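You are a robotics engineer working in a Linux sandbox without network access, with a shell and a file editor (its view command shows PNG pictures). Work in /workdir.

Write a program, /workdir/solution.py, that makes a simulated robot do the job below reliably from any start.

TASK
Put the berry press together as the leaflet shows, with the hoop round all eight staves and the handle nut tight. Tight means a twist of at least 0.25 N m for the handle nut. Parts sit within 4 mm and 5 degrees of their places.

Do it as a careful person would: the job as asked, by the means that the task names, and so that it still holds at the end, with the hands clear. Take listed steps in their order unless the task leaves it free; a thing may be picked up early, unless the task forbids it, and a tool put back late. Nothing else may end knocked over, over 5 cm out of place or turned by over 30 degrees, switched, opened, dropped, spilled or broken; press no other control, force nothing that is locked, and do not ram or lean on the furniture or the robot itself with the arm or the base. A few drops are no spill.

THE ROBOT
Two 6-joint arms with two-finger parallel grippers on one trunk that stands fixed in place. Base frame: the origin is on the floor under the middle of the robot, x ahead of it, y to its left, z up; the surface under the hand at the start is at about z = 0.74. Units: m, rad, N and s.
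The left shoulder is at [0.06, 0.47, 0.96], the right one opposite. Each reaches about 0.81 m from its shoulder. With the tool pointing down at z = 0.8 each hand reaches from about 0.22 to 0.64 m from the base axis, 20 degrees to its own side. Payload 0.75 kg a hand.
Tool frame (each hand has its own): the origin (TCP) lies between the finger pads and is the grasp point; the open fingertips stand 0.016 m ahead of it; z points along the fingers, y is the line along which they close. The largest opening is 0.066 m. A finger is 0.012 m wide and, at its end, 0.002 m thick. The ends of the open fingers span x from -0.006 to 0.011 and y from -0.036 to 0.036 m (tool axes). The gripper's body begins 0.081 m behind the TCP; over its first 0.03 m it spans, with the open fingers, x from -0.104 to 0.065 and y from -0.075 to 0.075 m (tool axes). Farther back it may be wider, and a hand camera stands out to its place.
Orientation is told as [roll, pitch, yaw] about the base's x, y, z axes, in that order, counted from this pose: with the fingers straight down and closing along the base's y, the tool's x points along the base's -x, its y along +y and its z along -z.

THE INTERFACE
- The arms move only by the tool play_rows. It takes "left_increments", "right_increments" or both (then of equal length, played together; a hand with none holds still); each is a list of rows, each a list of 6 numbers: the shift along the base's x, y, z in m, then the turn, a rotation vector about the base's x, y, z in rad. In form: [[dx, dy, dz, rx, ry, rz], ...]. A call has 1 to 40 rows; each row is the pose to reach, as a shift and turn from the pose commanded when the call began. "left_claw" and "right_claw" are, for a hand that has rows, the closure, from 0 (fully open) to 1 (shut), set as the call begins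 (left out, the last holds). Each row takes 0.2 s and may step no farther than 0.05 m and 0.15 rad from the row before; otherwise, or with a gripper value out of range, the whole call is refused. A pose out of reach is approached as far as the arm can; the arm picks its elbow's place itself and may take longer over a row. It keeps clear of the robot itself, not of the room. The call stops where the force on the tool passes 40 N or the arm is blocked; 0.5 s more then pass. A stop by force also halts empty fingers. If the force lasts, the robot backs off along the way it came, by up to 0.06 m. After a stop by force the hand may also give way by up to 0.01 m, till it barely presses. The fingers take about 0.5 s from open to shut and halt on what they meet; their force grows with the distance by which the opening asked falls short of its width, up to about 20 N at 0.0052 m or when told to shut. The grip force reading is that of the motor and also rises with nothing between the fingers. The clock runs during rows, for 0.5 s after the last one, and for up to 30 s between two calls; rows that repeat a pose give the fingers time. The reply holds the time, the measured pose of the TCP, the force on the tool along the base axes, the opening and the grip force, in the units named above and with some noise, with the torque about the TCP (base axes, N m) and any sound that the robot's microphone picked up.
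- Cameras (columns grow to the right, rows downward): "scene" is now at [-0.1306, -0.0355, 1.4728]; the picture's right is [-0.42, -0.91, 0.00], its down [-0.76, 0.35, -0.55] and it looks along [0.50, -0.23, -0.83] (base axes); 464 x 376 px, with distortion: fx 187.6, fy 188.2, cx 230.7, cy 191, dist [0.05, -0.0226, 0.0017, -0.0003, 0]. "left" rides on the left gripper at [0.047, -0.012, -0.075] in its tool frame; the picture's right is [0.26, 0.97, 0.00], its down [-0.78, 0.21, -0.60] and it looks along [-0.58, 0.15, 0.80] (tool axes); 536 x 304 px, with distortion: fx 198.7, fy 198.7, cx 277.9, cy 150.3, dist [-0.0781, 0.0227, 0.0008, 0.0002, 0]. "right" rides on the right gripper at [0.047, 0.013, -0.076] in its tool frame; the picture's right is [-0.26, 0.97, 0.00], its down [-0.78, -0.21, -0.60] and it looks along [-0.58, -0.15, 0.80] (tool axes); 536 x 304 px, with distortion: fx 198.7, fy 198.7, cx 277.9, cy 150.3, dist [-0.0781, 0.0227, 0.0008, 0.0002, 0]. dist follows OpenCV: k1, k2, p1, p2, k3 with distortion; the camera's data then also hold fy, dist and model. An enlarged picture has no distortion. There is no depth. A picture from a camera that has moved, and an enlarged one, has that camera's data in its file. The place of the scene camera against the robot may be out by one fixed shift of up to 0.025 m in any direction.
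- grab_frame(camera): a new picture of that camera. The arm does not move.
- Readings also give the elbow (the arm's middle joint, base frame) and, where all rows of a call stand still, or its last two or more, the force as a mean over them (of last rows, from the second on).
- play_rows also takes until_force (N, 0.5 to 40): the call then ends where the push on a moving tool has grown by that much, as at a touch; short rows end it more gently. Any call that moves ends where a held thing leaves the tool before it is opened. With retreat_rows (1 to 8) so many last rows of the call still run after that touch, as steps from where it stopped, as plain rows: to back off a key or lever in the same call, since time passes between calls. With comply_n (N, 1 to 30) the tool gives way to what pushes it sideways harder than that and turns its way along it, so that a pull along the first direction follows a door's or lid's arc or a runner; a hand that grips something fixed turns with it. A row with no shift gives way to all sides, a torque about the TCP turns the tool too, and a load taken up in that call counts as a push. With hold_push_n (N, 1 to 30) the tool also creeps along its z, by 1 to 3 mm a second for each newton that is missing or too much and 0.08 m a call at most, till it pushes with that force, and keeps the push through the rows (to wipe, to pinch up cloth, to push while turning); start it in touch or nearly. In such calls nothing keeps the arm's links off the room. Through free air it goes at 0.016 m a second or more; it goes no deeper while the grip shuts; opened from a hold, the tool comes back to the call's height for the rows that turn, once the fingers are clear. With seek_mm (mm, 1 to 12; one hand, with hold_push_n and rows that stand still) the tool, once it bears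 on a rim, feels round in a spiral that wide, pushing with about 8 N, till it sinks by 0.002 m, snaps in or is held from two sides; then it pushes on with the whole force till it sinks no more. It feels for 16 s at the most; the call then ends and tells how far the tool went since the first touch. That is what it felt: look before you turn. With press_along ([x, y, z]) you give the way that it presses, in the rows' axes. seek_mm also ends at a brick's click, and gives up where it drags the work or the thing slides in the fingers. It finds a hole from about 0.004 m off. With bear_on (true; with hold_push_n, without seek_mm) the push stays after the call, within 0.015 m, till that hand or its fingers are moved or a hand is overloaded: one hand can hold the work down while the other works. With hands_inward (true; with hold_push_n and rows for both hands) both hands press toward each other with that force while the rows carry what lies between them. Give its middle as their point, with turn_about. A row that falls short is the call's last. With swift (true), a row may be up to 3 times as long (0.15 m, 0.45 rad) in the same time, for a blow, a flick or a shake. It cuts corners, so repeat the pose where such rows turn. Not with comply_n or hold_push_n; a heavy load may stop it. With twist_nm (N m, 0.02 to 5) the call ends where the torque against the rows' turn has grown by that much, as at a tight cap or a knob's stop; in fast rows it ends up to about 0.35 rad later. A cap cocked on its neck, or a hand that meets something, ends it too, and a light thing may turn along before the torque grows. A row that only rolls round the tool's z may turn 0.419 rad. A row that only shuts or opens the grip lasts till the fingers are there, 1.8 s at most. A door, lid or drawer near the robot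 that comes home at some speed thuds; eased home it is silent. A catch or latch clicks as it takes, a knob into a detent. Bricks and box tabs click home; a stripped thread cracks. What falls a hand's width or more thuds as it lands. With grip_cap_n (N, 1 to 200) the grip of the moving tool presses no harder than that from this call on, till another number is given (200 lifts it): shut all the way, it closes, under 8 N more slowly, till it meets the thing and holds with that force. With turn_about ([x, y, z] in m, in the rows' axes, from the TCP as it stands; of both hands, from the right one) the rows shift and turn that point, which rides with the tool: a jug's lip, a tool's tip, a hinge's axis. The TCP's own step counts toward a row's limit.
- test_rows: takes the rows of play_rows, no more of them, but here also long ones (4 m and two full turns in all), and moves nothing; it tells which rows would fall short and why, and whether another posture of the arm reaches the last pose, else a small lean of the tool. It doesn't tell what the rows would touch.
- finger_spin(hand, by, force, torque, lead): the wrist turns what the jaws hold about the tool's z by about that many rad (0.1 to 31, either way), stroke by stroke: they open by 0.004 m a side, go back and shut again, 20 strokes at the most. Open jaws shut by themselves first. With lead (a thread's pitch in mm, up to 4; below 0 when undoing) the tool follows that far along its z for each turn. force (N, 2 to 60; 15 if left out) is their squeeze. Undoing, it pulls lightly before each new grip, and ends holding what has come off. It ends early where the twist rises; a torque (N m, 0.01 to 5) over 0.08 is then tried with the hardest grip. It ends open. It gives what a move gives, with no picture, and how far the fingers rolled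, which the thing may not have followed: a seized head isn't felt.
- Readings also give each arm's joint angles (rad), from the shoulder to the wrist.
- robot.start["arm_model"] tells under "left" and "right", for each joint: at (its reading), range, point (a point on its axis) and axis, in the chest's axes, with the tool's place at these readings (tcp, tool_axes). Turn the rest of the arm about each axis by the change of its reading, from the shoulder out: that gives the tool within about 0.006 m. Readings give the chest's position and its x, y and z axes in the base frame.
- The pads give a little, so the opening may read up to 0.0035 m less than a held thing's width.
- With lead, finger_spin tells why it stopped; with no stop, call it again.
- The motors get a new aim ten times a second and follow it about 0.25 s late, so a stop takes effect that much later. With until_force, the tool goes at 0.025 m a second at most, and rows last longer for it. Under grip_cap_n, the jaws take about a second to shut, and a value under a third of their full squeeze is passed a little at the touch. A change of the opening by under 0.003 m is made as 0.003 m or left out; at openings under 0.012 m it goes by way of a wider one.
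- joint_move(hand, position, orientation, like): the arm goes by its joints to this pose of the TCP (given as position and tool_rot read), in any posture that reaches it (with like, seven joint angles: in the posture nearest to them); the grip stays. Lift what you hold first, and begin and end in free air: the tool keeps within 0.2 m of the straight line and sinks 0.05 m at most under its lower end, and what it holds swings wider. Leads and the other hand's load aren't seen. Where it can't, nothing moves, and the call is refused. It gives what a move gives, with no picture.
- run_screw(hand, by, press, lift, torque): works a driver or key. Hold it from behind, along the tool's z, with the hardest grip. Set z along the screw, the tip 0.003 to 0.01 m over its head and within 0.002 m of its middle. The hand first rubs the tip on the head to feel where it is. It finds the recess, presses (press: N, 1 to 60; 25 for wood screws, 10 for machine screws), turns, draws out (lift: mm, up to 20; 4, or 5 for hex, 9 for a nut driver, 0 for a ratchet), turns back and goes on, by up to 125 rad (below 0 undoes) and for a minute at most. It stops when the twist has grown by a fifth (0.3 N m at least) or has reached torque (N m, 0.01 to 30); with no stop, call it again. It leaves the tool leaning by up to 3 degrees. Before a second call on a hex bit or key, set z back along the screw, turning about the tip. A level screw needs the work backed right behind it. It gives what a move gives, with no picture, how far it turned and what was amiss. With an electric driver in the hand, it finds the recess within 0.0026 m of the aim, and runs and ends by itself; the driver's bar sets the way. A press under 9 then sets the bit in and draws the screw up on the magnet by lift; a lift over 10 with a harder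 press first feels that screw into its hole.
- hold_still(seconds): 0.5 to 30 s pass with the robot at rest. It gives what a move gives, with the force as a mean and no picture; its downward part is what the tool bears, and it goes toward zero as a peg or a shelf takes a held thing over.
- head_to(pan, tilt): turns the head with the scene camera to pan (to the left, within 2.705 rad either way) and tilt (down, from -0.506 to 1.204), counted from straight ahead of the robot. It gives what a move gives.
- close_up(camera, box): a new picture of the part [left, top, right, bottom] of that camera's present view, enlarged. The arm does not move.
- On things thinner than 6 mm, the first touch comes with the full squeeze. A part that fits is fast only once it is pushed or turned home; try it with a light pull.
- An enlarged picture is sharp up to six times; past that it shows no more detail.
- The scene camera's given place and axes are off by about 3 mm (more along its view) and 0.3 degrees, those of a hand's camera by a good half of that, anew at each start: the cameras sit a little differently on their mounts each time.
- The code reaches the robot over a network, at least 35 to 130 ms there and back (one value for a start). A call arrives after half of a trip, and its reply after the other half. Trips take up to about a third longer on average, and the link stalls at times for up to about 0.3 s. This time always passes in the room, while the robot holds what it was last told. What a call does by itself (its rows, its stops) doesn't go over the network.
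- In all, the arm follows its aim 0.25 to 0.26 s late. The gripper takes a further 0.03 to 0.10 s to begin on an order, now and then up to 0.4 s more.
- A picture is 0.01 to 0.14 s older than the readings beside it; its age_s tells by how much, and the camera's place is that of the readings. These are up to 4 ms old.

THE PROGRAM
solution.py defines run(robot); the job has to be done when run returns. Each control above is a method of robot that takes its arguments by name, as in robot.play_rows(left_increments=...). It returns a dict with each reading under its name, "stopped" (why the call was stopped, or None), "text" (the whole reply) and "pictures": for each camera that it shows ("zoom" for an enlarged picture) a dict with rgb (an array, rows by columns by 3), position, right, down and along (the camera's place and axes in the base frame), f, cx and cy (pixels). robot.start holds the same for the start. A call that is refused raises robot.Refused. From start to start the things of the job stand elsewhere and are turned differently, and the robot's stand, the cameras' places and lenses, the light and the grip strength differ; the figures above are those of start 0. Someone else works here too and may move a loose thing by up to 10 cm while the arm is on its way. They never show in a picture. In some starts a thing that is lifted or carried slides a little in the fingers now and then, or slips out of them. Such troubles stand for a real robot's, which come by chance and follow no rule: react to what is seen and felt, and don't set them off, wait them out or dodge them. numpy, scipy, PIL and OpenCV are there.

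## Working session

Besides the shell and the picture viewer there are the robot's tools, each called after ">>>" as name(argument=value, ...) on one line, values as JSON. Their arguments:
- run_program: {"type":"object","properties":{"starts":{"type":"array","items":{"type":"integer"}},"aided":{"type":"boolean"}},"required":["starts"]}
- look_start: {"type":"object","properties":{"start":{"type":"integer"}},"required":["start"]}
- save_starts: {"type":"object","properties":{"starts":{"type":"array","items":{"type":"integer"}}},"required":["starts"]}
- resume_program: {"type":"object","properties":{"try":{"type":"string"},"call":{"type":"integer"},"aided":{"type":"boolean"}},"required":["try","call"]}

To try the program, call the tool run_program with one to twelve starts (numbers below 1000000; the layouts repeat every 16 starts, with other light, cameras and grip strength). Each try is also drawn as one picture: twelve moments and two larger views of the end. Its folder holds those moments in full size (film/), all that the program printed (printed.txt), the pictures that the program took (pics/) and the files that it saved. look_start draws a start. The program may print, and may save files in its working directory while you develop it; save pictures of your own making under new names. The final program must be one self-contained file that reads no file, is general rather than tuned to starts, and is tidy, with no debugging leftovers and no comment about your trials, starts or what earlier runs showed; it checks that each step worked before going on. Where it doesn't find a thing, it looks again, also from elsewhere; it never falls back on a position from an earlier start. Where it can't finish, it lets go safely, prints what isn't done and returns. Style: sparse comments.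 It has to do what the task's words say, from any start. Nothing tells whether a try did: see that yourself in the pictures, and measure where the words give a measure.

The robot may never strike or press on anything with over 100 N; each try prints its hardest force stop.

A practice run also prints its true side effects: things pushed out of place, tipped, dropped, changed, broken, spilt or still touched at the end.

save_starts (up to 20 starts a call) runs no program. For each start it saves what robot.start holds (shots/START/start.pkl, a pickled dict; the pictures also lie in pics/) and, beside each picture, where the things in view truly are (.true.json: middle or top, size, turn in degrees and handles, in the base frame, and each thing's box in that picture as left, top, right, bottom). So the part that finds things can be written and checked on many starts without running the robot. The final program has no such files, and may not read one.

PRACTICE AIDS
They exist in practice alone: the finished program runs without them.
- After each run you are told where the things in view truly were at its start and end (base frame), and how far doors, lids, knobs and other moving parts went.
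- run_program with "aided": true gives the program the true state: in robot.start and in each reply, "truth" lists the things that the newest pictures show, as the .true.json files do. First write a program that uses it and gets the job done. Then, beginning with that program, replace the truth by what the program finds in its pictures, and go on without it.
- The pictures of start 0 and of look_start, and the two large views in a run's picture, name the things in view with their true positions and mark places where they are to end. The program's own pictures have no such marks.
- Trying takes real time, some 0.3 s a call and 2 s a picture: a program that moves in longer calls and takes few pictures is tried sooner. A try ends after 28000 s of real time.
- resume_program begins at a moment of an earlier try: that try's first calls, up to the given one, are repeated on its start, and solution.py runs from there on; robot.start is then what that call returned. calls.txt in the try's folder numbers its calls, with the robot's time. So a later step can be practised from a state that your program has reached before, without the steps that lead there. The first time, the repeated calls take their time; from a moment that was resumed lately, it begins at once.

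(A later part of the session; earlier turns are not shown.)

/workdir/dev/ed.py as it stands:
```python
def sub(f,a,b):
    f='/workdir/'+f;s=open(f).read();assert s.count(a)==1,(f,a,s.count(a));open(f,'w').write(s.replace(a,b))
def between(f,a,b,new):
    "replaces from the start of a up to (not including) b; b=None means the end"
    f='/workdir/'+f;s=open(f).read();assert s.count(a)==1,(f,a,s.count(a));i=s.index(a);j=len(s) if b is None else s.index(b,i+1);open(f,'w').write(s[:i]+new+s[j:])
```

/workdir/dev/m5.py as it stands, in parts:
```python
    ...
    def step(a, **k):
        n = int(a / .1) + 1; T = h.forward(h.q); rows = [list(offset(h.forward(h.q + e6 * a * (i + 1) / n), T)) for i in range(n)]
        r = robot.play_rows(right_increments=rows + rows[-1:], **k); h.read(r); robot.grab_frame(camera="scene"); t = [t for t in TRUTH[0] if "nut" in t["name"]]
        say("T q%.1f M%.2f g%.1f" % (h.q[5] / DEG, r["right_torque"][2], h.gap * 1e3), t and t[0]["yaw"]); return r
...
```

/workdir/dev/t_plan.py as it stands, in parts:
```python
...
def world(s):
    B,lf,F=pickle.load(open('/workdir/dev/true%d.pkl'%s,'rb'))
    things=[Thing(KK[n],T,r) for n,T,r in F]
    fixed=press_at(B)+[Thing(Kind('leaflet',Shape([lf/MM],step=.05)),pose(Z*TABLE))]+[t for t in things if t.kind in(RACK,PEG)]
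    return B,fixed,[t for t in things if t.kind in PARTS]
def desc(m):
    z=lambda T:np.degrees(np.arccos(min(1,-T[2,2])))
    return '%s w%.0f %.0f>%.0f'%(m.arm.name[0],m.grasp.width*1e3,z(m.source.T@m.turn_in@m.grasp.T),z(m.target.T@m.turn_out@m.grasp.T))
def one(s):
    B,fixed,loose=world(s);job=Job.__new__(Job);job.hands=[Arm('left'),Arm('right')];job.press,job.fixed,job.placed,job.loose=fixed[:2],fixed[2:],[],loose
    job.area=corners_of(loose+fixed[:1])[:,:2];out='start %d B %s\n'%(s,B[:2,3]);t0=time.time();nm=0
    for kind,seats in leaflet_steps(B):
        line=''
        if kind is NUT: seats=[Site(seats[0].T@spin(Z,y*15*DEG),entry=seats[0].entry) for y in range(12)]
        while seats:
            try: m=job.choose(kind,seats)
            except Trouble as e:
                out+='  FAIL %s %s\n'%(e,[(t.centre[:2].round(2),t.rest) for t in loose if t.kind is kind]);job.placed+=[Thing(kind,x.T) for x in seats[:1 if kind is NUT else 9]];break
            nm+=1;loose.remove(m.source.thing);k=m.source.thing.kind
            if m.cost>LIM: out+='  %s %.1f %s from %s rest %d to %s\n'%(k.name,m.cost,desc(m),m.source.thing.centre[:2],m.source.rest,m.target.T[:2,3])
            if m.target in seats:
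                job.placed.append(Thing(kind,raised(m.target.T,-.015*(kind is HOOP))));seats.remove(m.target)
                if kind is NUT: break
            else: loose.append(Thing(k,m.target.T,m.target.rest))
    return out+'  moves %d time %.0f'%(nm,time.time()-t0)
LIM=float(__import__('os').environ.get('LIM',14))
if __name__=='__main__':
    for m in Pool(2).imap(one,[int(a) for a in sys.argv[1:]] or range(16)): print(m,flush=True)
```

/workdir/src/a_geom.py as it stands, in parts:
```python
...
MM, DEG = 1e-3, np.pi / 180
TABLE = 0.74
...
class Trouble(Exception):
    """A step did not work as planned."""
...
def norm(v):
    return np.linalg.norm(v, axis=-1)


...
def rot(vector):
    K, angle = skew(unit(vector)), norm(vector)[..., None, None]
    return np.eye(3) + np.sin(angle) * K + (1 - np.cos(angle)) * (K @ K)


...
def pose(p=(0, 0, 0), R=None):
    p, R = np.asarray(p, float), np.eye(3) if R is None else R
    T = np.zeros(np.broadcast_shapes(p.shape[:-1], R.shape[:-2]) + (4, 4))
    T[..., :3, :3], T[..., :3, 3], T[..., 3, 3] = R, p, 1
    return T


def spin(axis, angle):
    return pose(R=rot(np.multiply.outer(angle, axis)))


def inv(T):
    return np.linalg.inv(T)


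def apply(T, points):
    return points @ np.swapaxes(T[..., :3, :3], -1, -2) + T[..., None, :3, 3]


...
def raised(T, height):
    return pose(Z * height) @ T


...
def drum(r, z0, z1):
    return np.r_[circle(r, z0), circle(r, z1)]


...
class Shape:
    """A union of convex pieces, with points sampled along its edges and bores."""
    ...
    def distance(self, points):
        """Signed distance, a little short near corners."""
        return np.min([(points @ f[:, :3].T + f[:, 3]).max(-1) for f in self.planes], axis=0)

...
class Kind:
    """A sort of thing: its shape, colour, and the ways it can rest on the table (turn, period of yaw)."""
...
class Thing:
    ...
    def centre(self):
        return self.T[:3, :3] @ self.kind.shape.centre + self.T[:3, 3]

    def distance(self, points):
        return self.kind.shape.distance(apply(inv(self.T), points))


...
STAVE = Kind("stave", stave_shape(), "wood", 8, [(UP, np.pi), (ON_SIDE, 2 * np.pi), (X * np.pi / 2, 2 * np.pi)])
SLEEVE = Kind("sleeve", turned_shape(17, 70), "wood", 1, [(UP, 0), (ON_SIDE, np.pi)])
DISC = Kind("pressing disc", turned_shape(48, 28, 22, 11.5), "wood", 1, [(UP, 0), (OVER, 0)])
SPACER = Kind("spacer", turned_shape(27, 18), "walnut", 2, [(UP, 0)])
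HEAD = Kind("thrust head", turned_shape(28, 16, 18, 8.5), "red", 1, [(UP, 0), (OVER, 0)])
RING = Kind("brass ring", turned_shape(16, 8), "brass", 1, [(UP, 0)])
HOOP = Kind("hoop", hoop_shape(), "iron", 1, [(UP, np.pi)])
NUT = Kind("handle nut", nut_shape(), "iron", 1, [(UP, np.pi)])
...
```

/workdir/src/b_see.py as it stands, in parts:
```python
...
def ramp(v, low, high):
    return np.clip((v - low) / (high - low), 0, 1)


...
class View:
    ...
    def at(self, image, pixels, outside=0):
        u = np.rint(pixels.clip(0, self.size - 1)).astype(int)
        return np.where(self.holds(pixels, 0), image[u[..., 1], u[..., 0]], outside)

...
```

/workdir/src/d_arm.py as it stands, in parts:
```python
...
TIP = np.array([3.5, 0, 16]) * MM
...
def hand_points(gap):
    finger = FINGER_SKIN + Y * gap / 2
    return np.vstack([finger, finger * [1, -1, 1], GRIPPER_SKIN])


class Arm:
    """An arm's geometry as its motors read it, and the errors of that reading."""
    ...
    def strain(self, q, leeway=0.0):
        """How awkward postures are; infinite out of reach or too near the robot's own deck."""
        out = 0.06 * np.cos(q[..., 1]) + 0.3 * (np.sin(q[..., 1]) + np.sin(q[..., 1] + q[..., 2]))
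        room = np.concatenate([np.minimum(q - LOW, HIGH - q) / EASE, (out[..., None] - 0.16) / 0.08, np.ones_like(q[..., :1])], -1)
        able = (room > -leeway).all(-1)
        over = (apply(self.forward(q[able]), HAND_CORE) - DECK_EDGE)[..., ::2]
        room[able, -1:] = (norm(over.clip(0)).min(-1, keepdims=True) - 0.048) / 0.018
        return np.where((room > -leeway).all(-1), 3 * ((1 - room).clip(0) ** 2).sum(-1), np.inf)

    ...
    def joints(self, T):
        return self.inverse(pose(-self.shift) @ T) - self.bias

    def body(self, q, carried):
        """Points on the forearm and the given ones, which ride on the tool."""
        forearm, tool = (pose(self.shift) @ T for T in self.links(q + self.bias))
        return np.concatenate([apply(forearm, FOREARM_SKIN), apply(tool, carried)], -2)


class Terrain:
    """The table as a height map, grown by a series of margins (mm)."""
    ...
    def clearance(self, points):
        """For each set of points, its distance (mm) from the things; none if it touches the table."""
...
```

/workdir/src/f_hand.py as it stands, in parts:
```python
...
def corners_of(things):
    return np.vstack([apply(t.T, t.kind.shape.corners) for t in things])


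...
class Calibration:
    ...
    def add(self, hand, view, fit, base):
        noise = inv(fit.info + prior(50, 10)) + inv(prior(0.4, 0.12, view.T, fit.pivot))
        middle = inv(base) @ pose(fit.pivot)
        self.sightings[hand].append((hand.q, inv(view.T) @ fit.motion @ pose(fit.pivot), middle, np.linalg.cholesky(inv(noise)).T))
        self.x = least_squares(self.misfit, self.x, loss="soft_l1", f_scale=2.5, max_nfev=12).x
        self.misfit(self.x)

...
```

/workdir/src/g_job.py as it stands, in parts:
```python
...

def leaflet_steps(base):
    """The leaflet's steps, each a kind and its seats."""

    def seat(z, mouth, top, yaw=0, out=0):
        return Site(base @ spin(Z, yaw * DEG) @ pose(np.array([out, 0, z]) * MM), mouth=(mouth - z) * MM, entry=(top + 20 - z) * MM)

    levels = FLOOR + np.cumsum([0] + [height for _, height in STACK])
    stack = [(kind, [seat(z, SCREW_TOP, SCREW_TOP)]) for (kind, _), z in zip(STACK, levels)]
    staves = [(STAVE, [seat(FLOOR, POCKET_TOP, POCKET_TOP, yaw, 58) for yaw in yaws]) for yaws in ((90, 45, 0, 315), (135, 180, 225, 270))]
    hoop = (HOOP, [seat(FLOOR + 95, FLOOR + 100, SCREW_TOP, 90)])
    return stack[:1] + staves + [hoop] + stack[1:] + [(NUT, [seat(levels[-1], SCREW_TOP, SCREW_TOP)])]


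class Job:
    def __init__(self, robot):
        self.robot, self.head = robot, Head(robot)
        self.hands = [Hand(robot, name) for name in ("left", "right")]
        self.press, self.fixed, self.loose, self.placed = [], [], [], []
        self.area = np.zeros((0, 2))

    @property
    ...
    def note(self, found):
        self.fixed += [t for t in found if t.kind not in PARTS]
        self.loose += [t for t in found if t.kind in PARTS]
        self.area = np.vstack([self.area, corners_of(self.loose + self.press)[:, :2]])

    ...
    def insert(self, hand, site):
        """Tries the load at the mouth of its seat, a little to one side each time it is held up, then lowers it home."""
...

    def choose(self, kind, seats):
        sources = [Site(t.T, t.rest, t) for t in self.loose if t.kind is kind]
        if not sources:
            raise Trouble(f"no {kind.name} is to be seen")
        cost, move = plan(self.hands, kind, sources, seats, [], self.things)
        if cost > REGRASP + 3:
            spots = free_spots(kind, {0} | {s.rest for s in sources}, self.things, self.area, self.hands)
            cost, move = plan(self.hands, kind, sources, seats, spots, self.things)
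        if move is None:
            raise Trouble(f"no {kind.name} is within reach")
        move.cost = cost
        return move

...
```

```bash
cd /workdir && export OMP_NUM_THREADS=1 OPENBLAS_NUM_THREADS=1 && cp -r src /tmp/src_v1 && cat > src/e_plan.py <<'EOF'


# ---------------------------------------------------------------- grasps and plans

class Grasp:
    """The tool's pose on a part: jaws close along an axis, the fingertips at a point (mm), the tool leaning to one side."""

    def __init__(self, width, axis, tip, side, lean, flip, cost=0.0, skew=0):
        z = -np.cos(lean * DEG) * Z - np.sin(lean * DEG) * side
        R = np.array([np.cross(axis * flip, z), axis * flip, z]).T
        self.T, self.width, self.cost = pose(np.array(tip) * MM - R @ TIP, R), width * MM, cost
        self.skew = skew  # how far askew (degrees) a part may stand for the jaws to square it
        self.loose = min(0.066, self.width + 8 * MM)

    def wide(self, skew=0):
        return min(0.066, self.width + (16 + abs(skew) / 2) * MM)

    def closed_on(self, T):
        """Where a part that stood at T, in the tool's frame, lies once the jaws have centred and squared it."""
        pads = T @ self.T
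        return pose(pads[:3, 3] * [1, 0, 1], rot(np.cross(pads[:3, 1], Y)) @ pads[:3, :3]) @ inv(self.T)


def grasps_on_top(width, axis, low, leans, beyond=0.0, at=0 * X, **options):
    """Grasps from above whose lowest fingertip corner lies at a given height."""
    sides = [(lean, np.cross(Z, axis) * (np.sign(lean) or 1), np.sin(abs(lean) * DEG)) for lean in leans]
    return [Grasp(width, axis, at - side * beyond * sine + Z * (low + 5.5 * sine), side, abs(lean), flip, **options)
            for lean, side, sine in sides for flip in (1, -1)[:1 + bool(lean or at.any())]]


def grasps_from_side(width, axis, height, beyond, leans, cost):
    """Grasps that also take the part when it lies."""
    side = np.cross(Z, axis)
    return [Grasp(width, axis, -side * (beyond - 5.5 * abs(np.cos(lean * DEG))) + Z * height, side, lean, flip, cost)
            for lean in leans for flip in (1, -1)]


def bearing(degrees):
    return rot(Z * degrees * DEG) @ X


ROUND, HALF = np.arange(24) * 15 * DEG, np.array([0, np.pi])
LEANS, BOTH_WAYS = (0, 12, 24, 34, 44, 54), (0, 14, -14, 28, -28, 42, -42)
GRASPS = {
    STAVE: grasps_on_top(6, X, 84, LEANS + (49, 60, 68, 76), 7, skew=40) + grasps_on_top(33, Y, 85, LEANS + (64, 74), cost=0.7)
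    + [grasp for width, axis, beyond in ((37, Y, 3.5), (12, X, 10)) for height, leans in ((68, (50, 62, 76, 90)), (40, (90, 110, 130)))
       for grasp in grasps_from_side(width, axis, height, beyond, leans, 1.0)],
    SLEEVE: grasps_on_top(34, Y, 52, LEANS + (66,)) + grasps_from_side(34, Y, 48, 9, (50, 62, 76, 90, 115), 1.5),
    DISC: grasps_on_top(44, Y, 15, LEANS),
    SPACER: grasps_on_top(54, Y, 4, LEANS) + grasps_on_top(54, Y, 8, LEANS[2:], cost=0.7),
    HEAD: grasps_on_top(36, Y, 10.5, LEANS) + grasps_on_top(56, Y, 2.5, LEANS, cost=0.5),
    RING: grasps_on_top(32, Y, 2, LEANS),
    # A finger on a lug's end and one inside hold the hoop level by its upper half; the wall alone has to be held at full depth.
    HOOP: grasps_on_top(33.5, X, 7, BOTH_WAYS, at=X * 78.75)
    + [grasp for a in (45, 90, 135) for grasp in grasps_on_top(6, bearing(a), 1.5, BOTH_WAYS[:5], at=bearing(a) * 65, cost=2)],
    NUT: grasps_on_top(34, Y, 7, LEANS) + [grasp for a in (60, 120) for grasp in grasps_on_top(35, bearing(a), 11, LEANS, cost=1.5)],
}
GRASPS = {kind: [g for g in grasps if kind.shape.distance(apply(g.T, hand_points(g.loose))).min() > MM] for kind, grasps in GRASPS.items()}
SYMMETRY = {STAVE: HALF, HOOP: HALF, NUT: HALF}
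BACK = np.array([0, 0.015, 0.035, 0.06])
REGRASP = 4.0


class Site:
    """A pose of a part: on the table in one of its ways of resting, or on the press, where it slides in from a mouth."""

    def __init__(self, T, rest=None, thing=None, skew=0, mouth=0.0, entry=0.03, cost=0.0):
        self.T, self.rest, self.thing, self.skew = T, rest, thing, skew
        self.mouth, self.entry, self.cost = mouth, entry, cost


class Move:
    def __init__(self, arm, grasp, source, turn, target):
        self.arm, self.grasp, self.source, self.turn, self.target = arm, grasp, source, turn, target


def sites_of(thing):
    skews = (0, 13, -13, 26, -26, 40, -40) if thing.kind is STAVE and thing.rest == 0 else (0,)
    return [Site(thing.T @ spin(Z, skew * DEG), thing.rest, thing, skew, cost=abs(skew) / 13 + bool(skew)) for skew in skews]


def backed(T, distance):
    return T @ pose(np.multiply.outer(-np.asarray(distance), Z))


def reach_cost(arm, T, entry, leeway=0.0):
    """The cost of working at tool poses, as far as the joints and the tool's lean go."""
    q = arm.joints(np.array([T, backed(T, BACK[-1]), pose(np.multiply.outer(entry, Z)) @ T]))
    lean = np.arccos(-T[..., 2, 2].clip(-1, 1)).clip(0, 1.1)
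    return np.where(np.abs(q - q[0]).max((0, -1)) < 1.1 + leeway, arm.strain(q, leeway).max(0) + lean ** 2, np.inf)


def room_cost(arm, T, opening, terrain, least=2):
    """The same, as far as the things round about go."""
    clear = terrain.clearance(arm.body(arm.joints(backed(T[..., None, :, :], BACK)), hand_points(opening))).min(-1)
    return np.where(clear < least, np.inf, 5 * ramp(clear, 12, 2) ** 2)


def plan(arms, kind, sources, targets, things, spots=(), later=(), doubts=()):
    """The cheapest chain of moves from a source to a target, by way of at most two spots on the table: its cost and first move.

    With things that will stand there later, the chain has to begin with a move to a spot."""
    sites, choices = [*sources, *targets, *spots], list(itertools.product(arms, GRASPS[kind]))
    turns = spin(Z, SYMMETRY.get(kind, ROUND))
    places, entries = np.array([s.T for s in sites])[:, None] @ turns, np.array([[s.entry] for s in sites])
    costs = np.full((len(sites), len(choices), len(turns)), np.inf)
    skews, own = np.array([(abs(s.skew), s.cost) for s in sites]).T
    for k, (arm, grasp) in enumerate(choices):
        able = (skews <= grasp.skew) & ((places[:, 0, 2:] @ grasp.T @ np.insert(hand_points(grasp.wide())[::7], 3, 1, 1).T).min((1, 2)) > TABLE)
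        costs[able, k] = reach_cost(arm, places[able] @ grasp.T, entries[able]) + own[able, None] + grasp.cost / 2 + 1.5 * doubts.count((arm, grasp))
    least, checked, terrains = costs.min(2), set(), {}
    a, b = len(sources), len(sources) + len(targets)
    while True:
        onward, trail, chains = least[a:b].min(0), [], []
        for _ in range(3 if spots else 1):
            total = least[:a] + onward
            site, choice = np.unravel_index(total.argmin(), total.shape)
            chain = [(site, choice)]
            for spot_for, choice_at in trail[::-1]:
                site = spot_for[choice]
                chain += [(b + site, choice), (b + site, choice := choice_at[site])]
            chains.append((total.min(), chain + [(a + least[a:b, choice].argmin(), choice)]))
            if spots:
                leaving = least[b:] + onward
                through = least[b:] + leaving.min(1)[:, None] + REGRASP
                trail.append((through.argmin(0), leaving.argmin(1)))
                onward = through.min(0)
        total, chain = min(chains[bool(later):], key=lambda c: c[0])
        if not np.isfinite(total):
            return total, None
        if checked.issuperset(chain):
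            (start, choice), (end, _) = chain[:2]
            return total, Move(*choices[choice], sites[start], turns[costs[start, choice].argmin()], sites[end])
        for site, choice in set(chain) - checked:
            (arm, grasp), thing = choices[choice], sites[site].thing
            if thing not in terrains:
                terrains[thing] = Terrain([t for t in things if t is not thing] + ([] if thing else list(later)))
            able = np.isfinite(costs[site, choice])
            opening = grasp.loose if a <= site < b else grasp.wide(sites[site].skew)
            costs[site, choice, able] += room_cost(arm, places[site, able] @ grasp.T, opening, terrains[thing])
            least[site, choice] = costs[site, choice].min()
            checked.add((site, choice))


def free_spots(kind, rests, things, area, arms):
    """Poses on the table with room round them, closer together where both arms reach."""
    terrain, edges = Terrain(things), ConvexHull(area).equations
    grid = np.mgrid[0.26:0.66:0.02, -0.8:0.5:0.02, TABLE:TABLE + 1:2].reshape(3, -1).T
    grid = grid[(grid[:, :2] @ edges[:, :2].T + edges[:, 2]).max(1) < -0.015]
    far = np.max([norm(grid - arm.shoulder) for arm in arms], axis=0)
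    spots = []
    for index in rests:
        rest, period = kind.rests[index]
        shape, kept = apply(rest, kind.shape.corners) + Z * 2 * MM, np.zeros((1, 3))
        shape = np.vstack([shape, apply(rest, kind.shape.points[::4]) + Z * 2 * MM])
        poses = pose(grid)[:, None] @ spin(Z, np.arange(0, period or 0.1, (30 if index else 20) * DEG))
        clear = np.array([terrain.clearance(apply(T, shape)) for T in poses])
        for k in np.argsort(far - 0.1 * (clear.min(1) >= 28)):
            if clear[k].max() >= 20 and norm(kept - grid[k]).min() > np.clip(0.35 * (far[k] - 0.55), 0.03, 0.1):
                kept = np.vstack([kept, grid[k]])
                spots += [Site(T @ rest, index, cost=ramp(c, 28, 14)) for T, c in zip(poses[k], clear[k]) if c >= 14]
    return spots
EOF
cat > /tmp/p.py <<'EOF'
import sys; sys.path.insert(0,'/workdir/dev')
from ed import *
between('src/d_arm.py','LOW = ','PLAY = ','''LOW = np.array([-2.2, -1.7, 0.45, -2.9, 0.22, -3.0])
HIGH = np.array([2.2, 1.19, 2.7, 2.9, 2.13, 3.0])
EASE = np.array([0.3, 0.15, 0.6, 1.4, 0.3, 0.4])
''')
sub('src/d_arm.py','3 * ((1 - room).clip(0) ** 2).sum(-1)','(1 - room).clip(0) ** 2 @ [3, 3, 7, 3, 4, 3, 3, 3]')
between('src/g_job.py','    def choose(self',None,'''    # ------------------------------------------------------------ deciding

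    def difficulty(self, kind, sites, things):
        return plan(self.hands, kind, sites, sites, things)[0] / 2

    def built_before(self, kind):
        """The parts still to be fitted that may stand on the press by the time one of this kind has its turn."""
        last = max(k for k, step in enumerate(self.steps) if step[0] is kind and step[1])
        return [Thing(k, seat.T) for k, seats in self.steps[:last + (kind is STAVE)] for seat in seats]

    def seats_for(self, kind):
        """The seats to fill next: the hardest one first, where its neighbours would get in the way."""
        seats = next(seats for k, seats in self.steps if k is kind and seats)
        if kind is NUT:
            return [Site(seats[0].T @ turn, mouth=seats[0].mouth, entry=seats[0].entry) for turn in spin(Z, ROUND[:12])]
        if len(seats) > 1:
            built = self.press + self.placed
            costs = [self.difficulty(kind, [seat], built + [Thing(kind, s.T) for s in seats if s is not seat]) for seat in seats]
            if max(costs) > 2.5:
                return [seats[np.argmax(costs)]]
        return list(seats)

    def best_move(self, candidates, seats, things):
        kind, sources = candidates[0].kind, [site for thing in candidates for site in sites_of(thing)]
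        cost, move = plan(self.hands, kind, sources, seats, things, doubts=self.doubts)
        if cost > REGRASP + 1.5:
            spots = free_spots(kind, {0} | {t.rest for t in candidates if t.rest}, things, self.area, self.hands)
            cost, move = plan(self.hands, kind, sources, seats, things, spots, doubts=self.doubts)
        return cost, move

    def aside(self, thing, avoid=()):
        """A move to a spot from which the thing can be fetched when its turn comes."""
        kind = thing.kind
        later = self.built_before(kind) + [Thing(ELBOW_ROOM, pose(t.centre * [1, 1, 0] + Z * TABLE)) for t in avoid]
        spots = free_spots(kind, {0, thing.rest or 0}, self.things + later, self.area, self.hands)
        if spots:
            seats = [Site(seat.T, entry=seat.entry) for k, seats in self.steps if k is kind for seat in seats] if kind is STAVE else self.seats_for(kind)
            return plan(self.hands, kind, sites_of(thing), seats, self.things, spots, later, self.doubts)[1]

    def clearing_move(self, candidates):
        """A move that takes away a part that keeps the hands from one of these."""
        def freed(pair):
            return self.difficulty(pair[0].kind, sites_of(pair[0]), [t for t in self.things if t is not pair[1]]), norm(pair[0].centre - pair[1].centre)

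        pairs = [(t, o) for t in candidates for o in self.loose if o is not t and norm(o.centre - t.centre) < 0.2]
        for thing, other in sorted(pairs, key=freed)[:4]:
            move = self.aside(other, [thing])
            if move:
                return move

    def early_move(self):
        """A move that fetches a part while the press does not yet bar the way to it."""
        for thing in self.loose:
            sites, fixed = sites_of(thing), self.press + self.fixed + self.placed
            later = self.difficulty(thing.kind, sites, fixed + self.built_before(thing.kind))
            if later > 6 and self.difficulty(thing.kind, sites, fixed) < later - 3:
                move = self.aside(thing) or self.clearing_move([thing])
                if move:
                    return move

    def next_move(self, kind):
        candidates, seats = [t for t in self.loose if t.kind is kind], self.seats_for(kind)
        if not candidates:
            raise Trouble(f"no {kind.name} is to be seen")
        cost, move = self.best_move(candidates, seats, self.things)
        if cost > 16:
            clear = [t for t in self.things if t not in self.loose]
            if self.best_move(candidates, seats, clear)[0] < cost - 4:
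                move = self.clearing_move(candidates) or move
        if move is None:
            raise Trouble(f"no {kind.name} is within reach")
        move.cost = cost
        return move
''')
sub('src/g_job.py','\n\ndef leaflet_steps','ELBOW_ROOM = Kind("room for a hand", Shape([drum(90, 0, 1)], step=0.05))\n\n\ndef leaflet_steps')
sub('src/g_job.py','        self.area = np.zeros((0, 2))\n','        self.area, self.steps, self.doubts = np.zeros((0, 2)), [], []\n')
sub('src/g_job.py','''        self.area = np.vstack([self.area, corners_of(self.loose + self.press)[:, :2]])''','''        corners = corners_of(self.loose + self.press)[:, :2]
        self.area = np.vstack([self.area, corners, corners * [0, 1] + [0.24, 0]])''')
sub('src/e_plan.py','later=(), doubts=()','later=(), doubts=()')
between('dev/t_plan.py','def desc(m)','LIM=','''def desc(m):
    return '%s w%.0f tilt %.0f skew %d from %s rest %s to %s %s'%(m.arm.name[0],m.grasp.width*1e3,np.degrees(np.arccos(min(1,-(m.source.T@m.turn@m.grasp.T)[2,2]))),m.source.skew,m.source.thing.centre[:2],m.source.rest,m.target.T[:2,3],m.target.rest)
def one(s):
    B,fixed,loose=world(s%16);job=Job.__new__(Job);job.hands=[Arm('left'),Arm('right')];job.press,job.fixed,job.placed,job.loose=fixed[:2],fixed[2:],[],loose
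    if s>=16:
        r=np.random.default_rng(s)
        for h in job.hands: h.bias=r.uniform(-3,3,6)*DEG
    job.area=np.zeros((0,2));job.note([]);job.doubts=[];job.steps=leaflet_steps(B);out='start %d B %s\\n'%(s,B[:2,3]);t0=time.time();nm=0
    def do(m,seats):
        k=m.source.thing.kind;loose.remove(m.source.thing)
        if m.target.rest is None: job.placed.append(Thing(k,raised(m.target.T,-.015*(k is HOOP))));seats.remove(m.target if k is not NUT else seats[0])
        else: loose.append(Thing(k,m.target.T,m.target.rest))
    for kind,seats in job.steps:
        for _ in range(5*(kind is STAVE and not job.placed[1:])):
            m=job.early_move()
            if not m: break
            nm+=1;out+='  early %s %s\\n'%(m.source.thing.kind.name,desc(m));do(m,[])
        for _ in range(16):
            if not seats: break
            try: m=job.next_move(kind)
            except Trouble as e:
                out+='  FAIL %s %s\\n'%(e,[(t.centre[:2].round(2),t.rest) for t in loose if t.kind is kind]);job.placed+=[Thing(kind,x.T) for x in seats];seats.clear();break
            nm+=1;k=m.source.thing.kind
            if m.cost>LIM: out+='  %s%s %.1f %s\\n'%('' if k is kind else 'CLEAR ',k.name,m.cost,desc(m))
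            do(m,seats)
        else: out+='  LOOP\\n';break
    return out+'  moves %d time %.0f'%(nm,time.time()-t0)
''')
EOF
python3 /tmp/p.py; time python3 dev/t_plan.py
```

```text
start 0 B [ 0.49 -0.3 ]
  early spacer r w54 tilt 0 skew 0 from [ 0.55 -0.18] rest 0 to [0.26 0.  ] 0
  early handle nut r w34 tilt 24 skew 0 from [ 0.68 -0.31] rest 0 to [ 0.26 -0.12] 0
  moves 22 time 14
start 1 B [ 0.44 -0.15]
  moves 16 time 7
start 2 B [ 0.44 -0.15]
  early spacer r w54 tilt 12 skew 0 from [ 0.55 -0.07] rest 0 to [ 0.26 -0.08] 0
  moves 19 time 11
start 3 B [ 0.44 -0.35]
  moves 18 time 8
start 4 B [ 0.49 -0.  ]
  stave 16.4 l w6 tilt 76 skew -13 from [0.76 0.17] rest 0 to [0.26 0.  ] 0
  moves 20 time 12
start 5 B [ 0.44 -0.25]
  moves 18 time 8
start 6 B [ 0.44 -0.15]
  moves 19 time 10
start 7 B [ 0.44 -0.2 ]
  moves 18 time 9
start 8 B [ 0.44 -0.15]
  stave 16.4 l w6 tilt 76 skew -26 from [0.7  0.05] rest 0 to [0.34 0.  ] 0
  moves 19 time 11
start 9 B [ 0.49 -0.2 ]
  early stave r w6 tilt 24 skew -13 from [ 0.6  -0.13] rest 0 to [ 0.26 -0.02] 0
  early spacer r w54 tilt 24 skew 0 from [ 0.66 -0.19] rest 0 to [ 0.42 -0.52] 0
  moves 20 time 15
start 10 B [ 0.44 -0.2 ]
  moves 20 time 14
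start 11 B [ 0.49 -0.05]
  moves 18 time 10
start 12 B [ 0.49 -0.15]
  moves 17 time 9
start 13 B [ 0.49 -0.3 ]
  moves 18 time 12
start 14 B [ 0.44 -0.15]
  moves 18 time 12
start 15 B [ 0.49 -0.3 ]
  early spacer r w54 tilt 12 skew 0 from [ 0.6  -0.19] rest 0 to [ 0.46 -0.58] 0
  stave 18.4 l w6 tilt 68 skew 40 from [0.72 0.07] rest 0 to [0.26 0.  ] 0
  moves 20 time 16
real	1m32.980s
user	2m42.402s
sys	0m13.932s
```

```bash
cd /workdir && ls && wc -l src/*.py dev/*.py
```

```text
__pycache__
dev
pics
runs
shots
solution.py
src
start0
tab.py
   248 src/a_geom.py
   171 src/b_see.py
   163 src/c_find.py
   152 src/d_arm.py
   162 src/e_plan.py
   225 src/f_hand.py
   335 src/g_job.py
    16 dev/an1.py
     7 dev/an10.py
    38 dev/an2.py
    15 dev/an3.py
    23 dev/an4.py
    10 dev/an5.py
     7 dev/an6.py
    19 dev/an7.py
     8 dev/an8.py
    15 dev/an9.py
    32 dev/basefit.py
    26 dev/basefit2.py
    10 dev/col.py
    47 dev/col2.py
    15 dev/dims.py
    40 dev/dims2.py
    21 dev/e1.py
    19 dev/e2.py
    42 dev/e3.py
    36 dev/e4.py
    20 dev/e5.py
     5 dev/ed.py
    49 dev/fing.py
   100 dev/geo_base.py
    40 dev/geo_base2.py
    40 dev/lib.py
    14 dev/load.py
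    19 dev/m1.py
    33 dev/m2.py
    31 dev/m3.py
    41 dev/m4.py
    12 dev/m5.py
    15 dev/mkworld.py
    16 dev/mont.py
    42 dev/shapefit.py
    10 dev/t1.py
    16 dev/t2.py
     8 dev/t3.py
    24 dev/t4.py
    15 dev/t_cal.py
    15 dev/t_map.py
    38 dev/t_plan.py
    21 dev/t_pock.py
    23 dev/t_survey.py
    78 dev/xlib.py
   123 dev/zdev.py
  2750 total
```

```bash
cd /workdir && cat src/a_geom.py
```

```text
"""Assembles the berry press: looks, picks, carries and fits each part in the leaflet's order."""
import itertools

import cv2
import numpy as np
from scipy import ndimage
from scipy.optimize import least_squares
from scipy.spatial import ConvexHull
from scipy.spatial.transform import Rotation

MM, DEG = 1e-3, np.pi / 180
TABLE = 0.74
X, Y, Z = np.eye(3)


class Trouble(Exception):
    """A step did not work as planned."""


# ---------------------------------------------------------------- poses

def norm(v):
    return np.linalg.norm(v, axis=-1)


def unit(v):
    return v / np.maximum(norm(v)[..., None], 1e-15)


def dot(a, b):
    return (a * b).sum(-1)


def wrap(a, period=2 * np.pi):
    return (a + period / 2) % period - period / 2


def skew(v):
    return np.cross(np.eye(3), v[..., None, :])


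def rot(vector):
    K, angle = skew(unit(vector)), norm(vector)[..., None, None]
    return np.eye(3) + np.sin(angle) * K + (1 - np.cos(angle)) * (K @ K)


def rotvec(R):
    return Rotation.from_matrix(R[..., :3, :3].reshape(-1, 3, 3)).as_rotvec().reshape(R.shape[:-2] + (3,))


def pose(p=(0, 0, 0), R=None):
    p, R = np.asarray(p, float), np.eye(3) if R is None else R
    T = np.zeros(np.broadcast_shapes(p.shape[:-1], R.shape[:-2]) + (4, 4))
    T[..., :3, :3], T[..., :3, 3], T[..., 3, 3] = R, p, 1
    return T


def spin(axis, angle):
    return pose(R=rot(np.multiply.outer(angle, axis)))


def inv(T):
    return np.linalg.inv(T)


def apply(T, points):
    return points @ np.swapaxes(T[..., :3, :3], -1, -2) + T[..., None, :3, 3]


def nudged(T, x):
    """T shifted by x[:3] and turned about its origin by x[3:], in the outer axes."""
    return pose(T[..., :3, 3] + x[..., :3], rot(x[..., 3:]) @ T[..., :3, :3])


def offset(T, ref):
    """The inverse of nudged."""
    return np.concatenate([T[..., :3, 3] - ref[..., :3, 3], rotvec(T @ inv(ref))], -1)


def raised(T, height):
    return pose(Z * height) @ T


def heading(T):
    return np.arctan2(T[..., 1, 0], T[..., 0, 0])


# ---------------------------------------------------------------- shapes (sizes in mm)

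def slab(x0, x1, y0, y1, z0, z1):
    return np.array(list(itertools.product((x0, x1), (y0, y1), (z0, z1))), float)


def box(x, y, z0, z1):
    return slab(-x, x, -y, y, z0, z1)


def circle(r, z, n=None):
    n = n or 8 * int(2.5 + r / 12)
    a = (np.arange(n) + 0.5) * 2 * np.pi / n
    return np.c_[r * np.cos(a), r * np.sin(a), np.full(n, z)]


def drum(r, z0, z1):
    return np.r_[circle(r, z0), circle(r, z1)]


def ball(r, centre):
    return np.vstack([circle(r * np.cos(a), r * np.sin(a), 16) for a in np.linspace(-1.4, 1.4, 9)]) + centre


def around(points, n):
    return [apply(spin(Z, k * 2 * np.pi / n), points) for k in range(n)]


class Shape:
    """A union of convex pieces, with points sampled along its edges and bores."""

    def __init__(self, pieces, bores=(), step=3 * MM):
        self.pieces = [p * MM for p in pieces]
        self.planes, rows = [], []
        for corners in self.pieces:
            hull = ConvexHull(corners)
            faces = hull.equations
            self.planes.append(np.unique(faces.round(7), axis=0))
            for i, k in np.argwhere(hull.neighbors > np.arange(len(faces))[:, None]):
                n1, n2 = faces[i, :3], faces[hull.neighbors[i, k], :3]
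                if n1 @ n2 < 0.9999:
                    a, b = corners[np.delete(hull.simplices[i], k)]
                    n = max(1, round(norm(b - a) / step))
                    rows += [np.r_[a + (b - a) * (m + 0.5) / n, unit(b - a), n1, n2] for m in range(n)]
        for r, z, side in bores:
            for p in circle(r * MM, z * MM, max(20, int(6.3 * r * MM / step))):
                inward = -unit(p * [1, 1, 0])
                rows.append(np.r_[p, np.cross(Z, inward), side * Z, unit(inward - 3 * side * Z)])
        rows = np.array(rows)
        rows = rows[self.distance(rows[:, :3]) > -0.2 * MM]
        self.points, self.tangents, self.n1, self.n2 = np.split(rows, 4, axis=1)
        corners = np.vstack(self.pieces)
        self.corners = corners[ConvexHull(corners).vertices]
        self.centre = (corners.min(0) + corners.max(0)) / 2
        self.radius = norm(corners - self.centre).max()

    def distance(self, points):
        """Signed distance, a little short near corners."""
        return np.min([(points @ f[:, :3].T + f[:, 3]).max(-1) for f in self.planes], axis=0)

    def hides(self, eye, points, grow=0.0):
        """Which of the lines from the eye to the points pass through the shape."""
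        hit = np.zeros(len(points), bool)
        for f in self.planes:
            a, b = f[:, :3] @ eye + f[:, 3] - grow, (points - eye) @ f[:, :3].T
            t = -a / np.where(np.abs(b) < 1e-12, 1e-12, b)
            hit |= np.where(b < 0, t, 0).max(1).clip(0) < np.where(b >= 0, t, 1).min(1).clip(None, 1)
        return hit

    def edges(self, eye):
        """Visible edge points, their outward directions, and which lie on the outline or border a face."""
        ray = unit(eye - self.points)
        d1, d2 = dot(self.n1, ray), dot(self.n2, ray)
        smooth = dot(self.n1, self.n2) > 0.9
        keep = np.where(smooth, d1 * d2 < 0, np.maximum(d1, d2) > 0.03)
        keep[keep] = ~self.hides(eye, self.points[keep], -0.15 * MM)
        points, ray, n1, n2 = self.points[keep], ray[keep], self.n1[keep], self.n2[keep]
        first = (d1[keep] > 0) & ((d2[keep] <= 0) | (n1[:, 2] >= n2[:, 2]))
        face, other = np.where(first[:, None], n1, n2), np.where(first[:, None], n2, n1)
        out = unit(np.cross(self.tangents[keep], ray))
        out *= np.sign(dot(out, other - face * dot(face, other)[:, None]) + 1e-9)[:, None]
        mean = n1 + n2
        out = np.where(smooth[keep, None], unit(mean - ray * dot(mean, ray)[:, None]), out)
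        outline = ~self.hides(eye, points + out * 1.5 * MM - ray * 0.3)
        return points, out, outline, face


def stave_shape():
    return Shape([box(6, 18.5, 0, 80), np.r_[box(3, 16.5, 79, 96), box(1.2, 16.5, 100, 100)]])


def turned_shape(r, height, hub=None, plate=None, bore=8.4):
    pieces = [drum(r, 0, plate), drum(hub, plate - 1, height)] if hub else [drum(r, 0, height)]
    return Shape(pieces, [(bore, height, 1), (bore, 0, -1)], step=(2 + r / 40) * MM)


def hoop_shape(inner=62, outer=68, lug=6, reach=95.5, low=1, high=15):
    t = np.tan(np.pi / 8)
    side = np.array([(r, s * r * t, z) for r in (inner, outer) for s in (-1, 1) for z in (0, 16)])
    return Shape(around(side, 8) + around(slab(outer - 1, reach, -lug, lug, low, high), 2), step=5 * MM)


def nut_shape(hub=18, arm=5, knob=7.9, at=39.2, level=14.3, bore=8.4):
    bar = drum(arm, -at, at)[:, [2, 0, 1]] + Z * level
    return Shape([drum(hub, 0, 24), bar, ball(knob, (at, 0, level)), ball(knob, (-at, 0, level))],
                 [(bore, 24, 1), (bore, 0, -1)], step=2.5 * MM)


def base_shape():
    return Shape([drum(97.5, 32.2, 50.3), slab(-116.7, -90, -15.2, 15.2, 27.3, 37.3)]
                 + around(slab(47, 69, -22.3, 22.3, 48, 56), 8) + around(slab(60, 112, -14, 14, 0, 3.5), 3),
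                 [(91.3, 50.3, 1)], step=6 * MM)


def finger_shape(side):
    wrist = slab(-22.5, 22, 6, 25.5, -42.5, -42.5)
    heel = np.r_[slab(-22.5, 27.8, 6, 26.6, -45.8, -57.8)]
    pieces = [np.r_[slab(-2, 9, 0, 2.1, 16, 16), wrist], np.r_[wrist, heel], slab(-22, 21, 6, 26.6, -57.8, -81)]
    return Shape([p * [1, side, 1] for p in pieces], step=6 * MM)


class Kind:
    """A sort of thing: its shape, colour, and the ways it can rest on the table (turn, period of yaw)."""

    def __init__(self, name, shape, colour=None, count=0, rests=()):
        self.name, self.shape, self.colour, self.count = name, shape, colour, count
        self.rests = []
        for turn, period in rests:
            R = rot(turn)
            low = (shape.corners @ R.T)[:, 2].min()
            self.rests.append((pose(-(R @ shape.centre) * [1, 1, 0] - Z * low, R), period))


class Thing:
    def __init__(self, kind, T, rest=0, score=0.0):
        self.kind, self.T, self.rest = kind, T, rest
        self.score, self.shown, self.rise = score, 1.0, 0.0

    @property
    def centre(self):
        return self.T[:3, :3] @ self.kind.shape.centre + self.T[:3, 3]

    def distance(self, points):
        return self.kind.shape.distance(apply(inv(self.T), points))


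UP, ON_SIDE, OVER = 0 * X, Y * np.pi / 2, X * np.pi
STAVE = Kind("stave", stave_shape(), "wood", 8, [(UP, np.pi), (ON_SIDE, 2 * np.pi), (X * np.pi / 2, 2 * np.pi)])
SLEEVE = Kind("sleeve", turned_shape(17, 70), "wood", 1, [(UP, 0), (ON_SIDE, np.pi)])
DISC = Kind("pressing disc", turned_shape(48, 28, 22, 11.5), "wood", 1, [(UP, 0), (OVER, 0)])
SPACER = Kind("spacer", turned_shape(27, 18), "walnut", 2, [(UP, 0)])
HEAD = Kind("thrust head", turned_shape(28, 16, 18, 8.5), "red", 1, [(UP, 0), (OVER, 0)])
RING = Kind("brass ring", turned_shape(16, 8), "brass", 1, [(UP, 0)])
HOOP = Kind("hoop", hoop_shape(), "iron", 1, [(UP, np.pi)])
NUT = Kind("handle nut", nut_shape(), "iron", 1, [(UP, np.pi)])
PARTS = (STAVE, SLEEVE, DISC, SPACER, HEAD, RING, HOOP, NUT)
RACK = Kind("rack", Shape([box(63, 99.3, 0, 28.7), box(66, 113.4, 0, 4.4)], step=8 * MM), "green", 1, [(UP, np.pi)])
PEG = Kind("peg", Shape([drum(13.5, 0, 5.5), drum(6, 4, 12.5)]), "green", 1, [(UP, 0)])
BASE = Kind("base", base_shape(), "red")
SCREW = Kind("screw", Shape([np.r_[drum(8, 50, 202), circle(5, 210, 16)]], step=6 * MM))
FINGERS = [Kind("finger", finger_shape(side), "iron") for side in (1, -1)]
```

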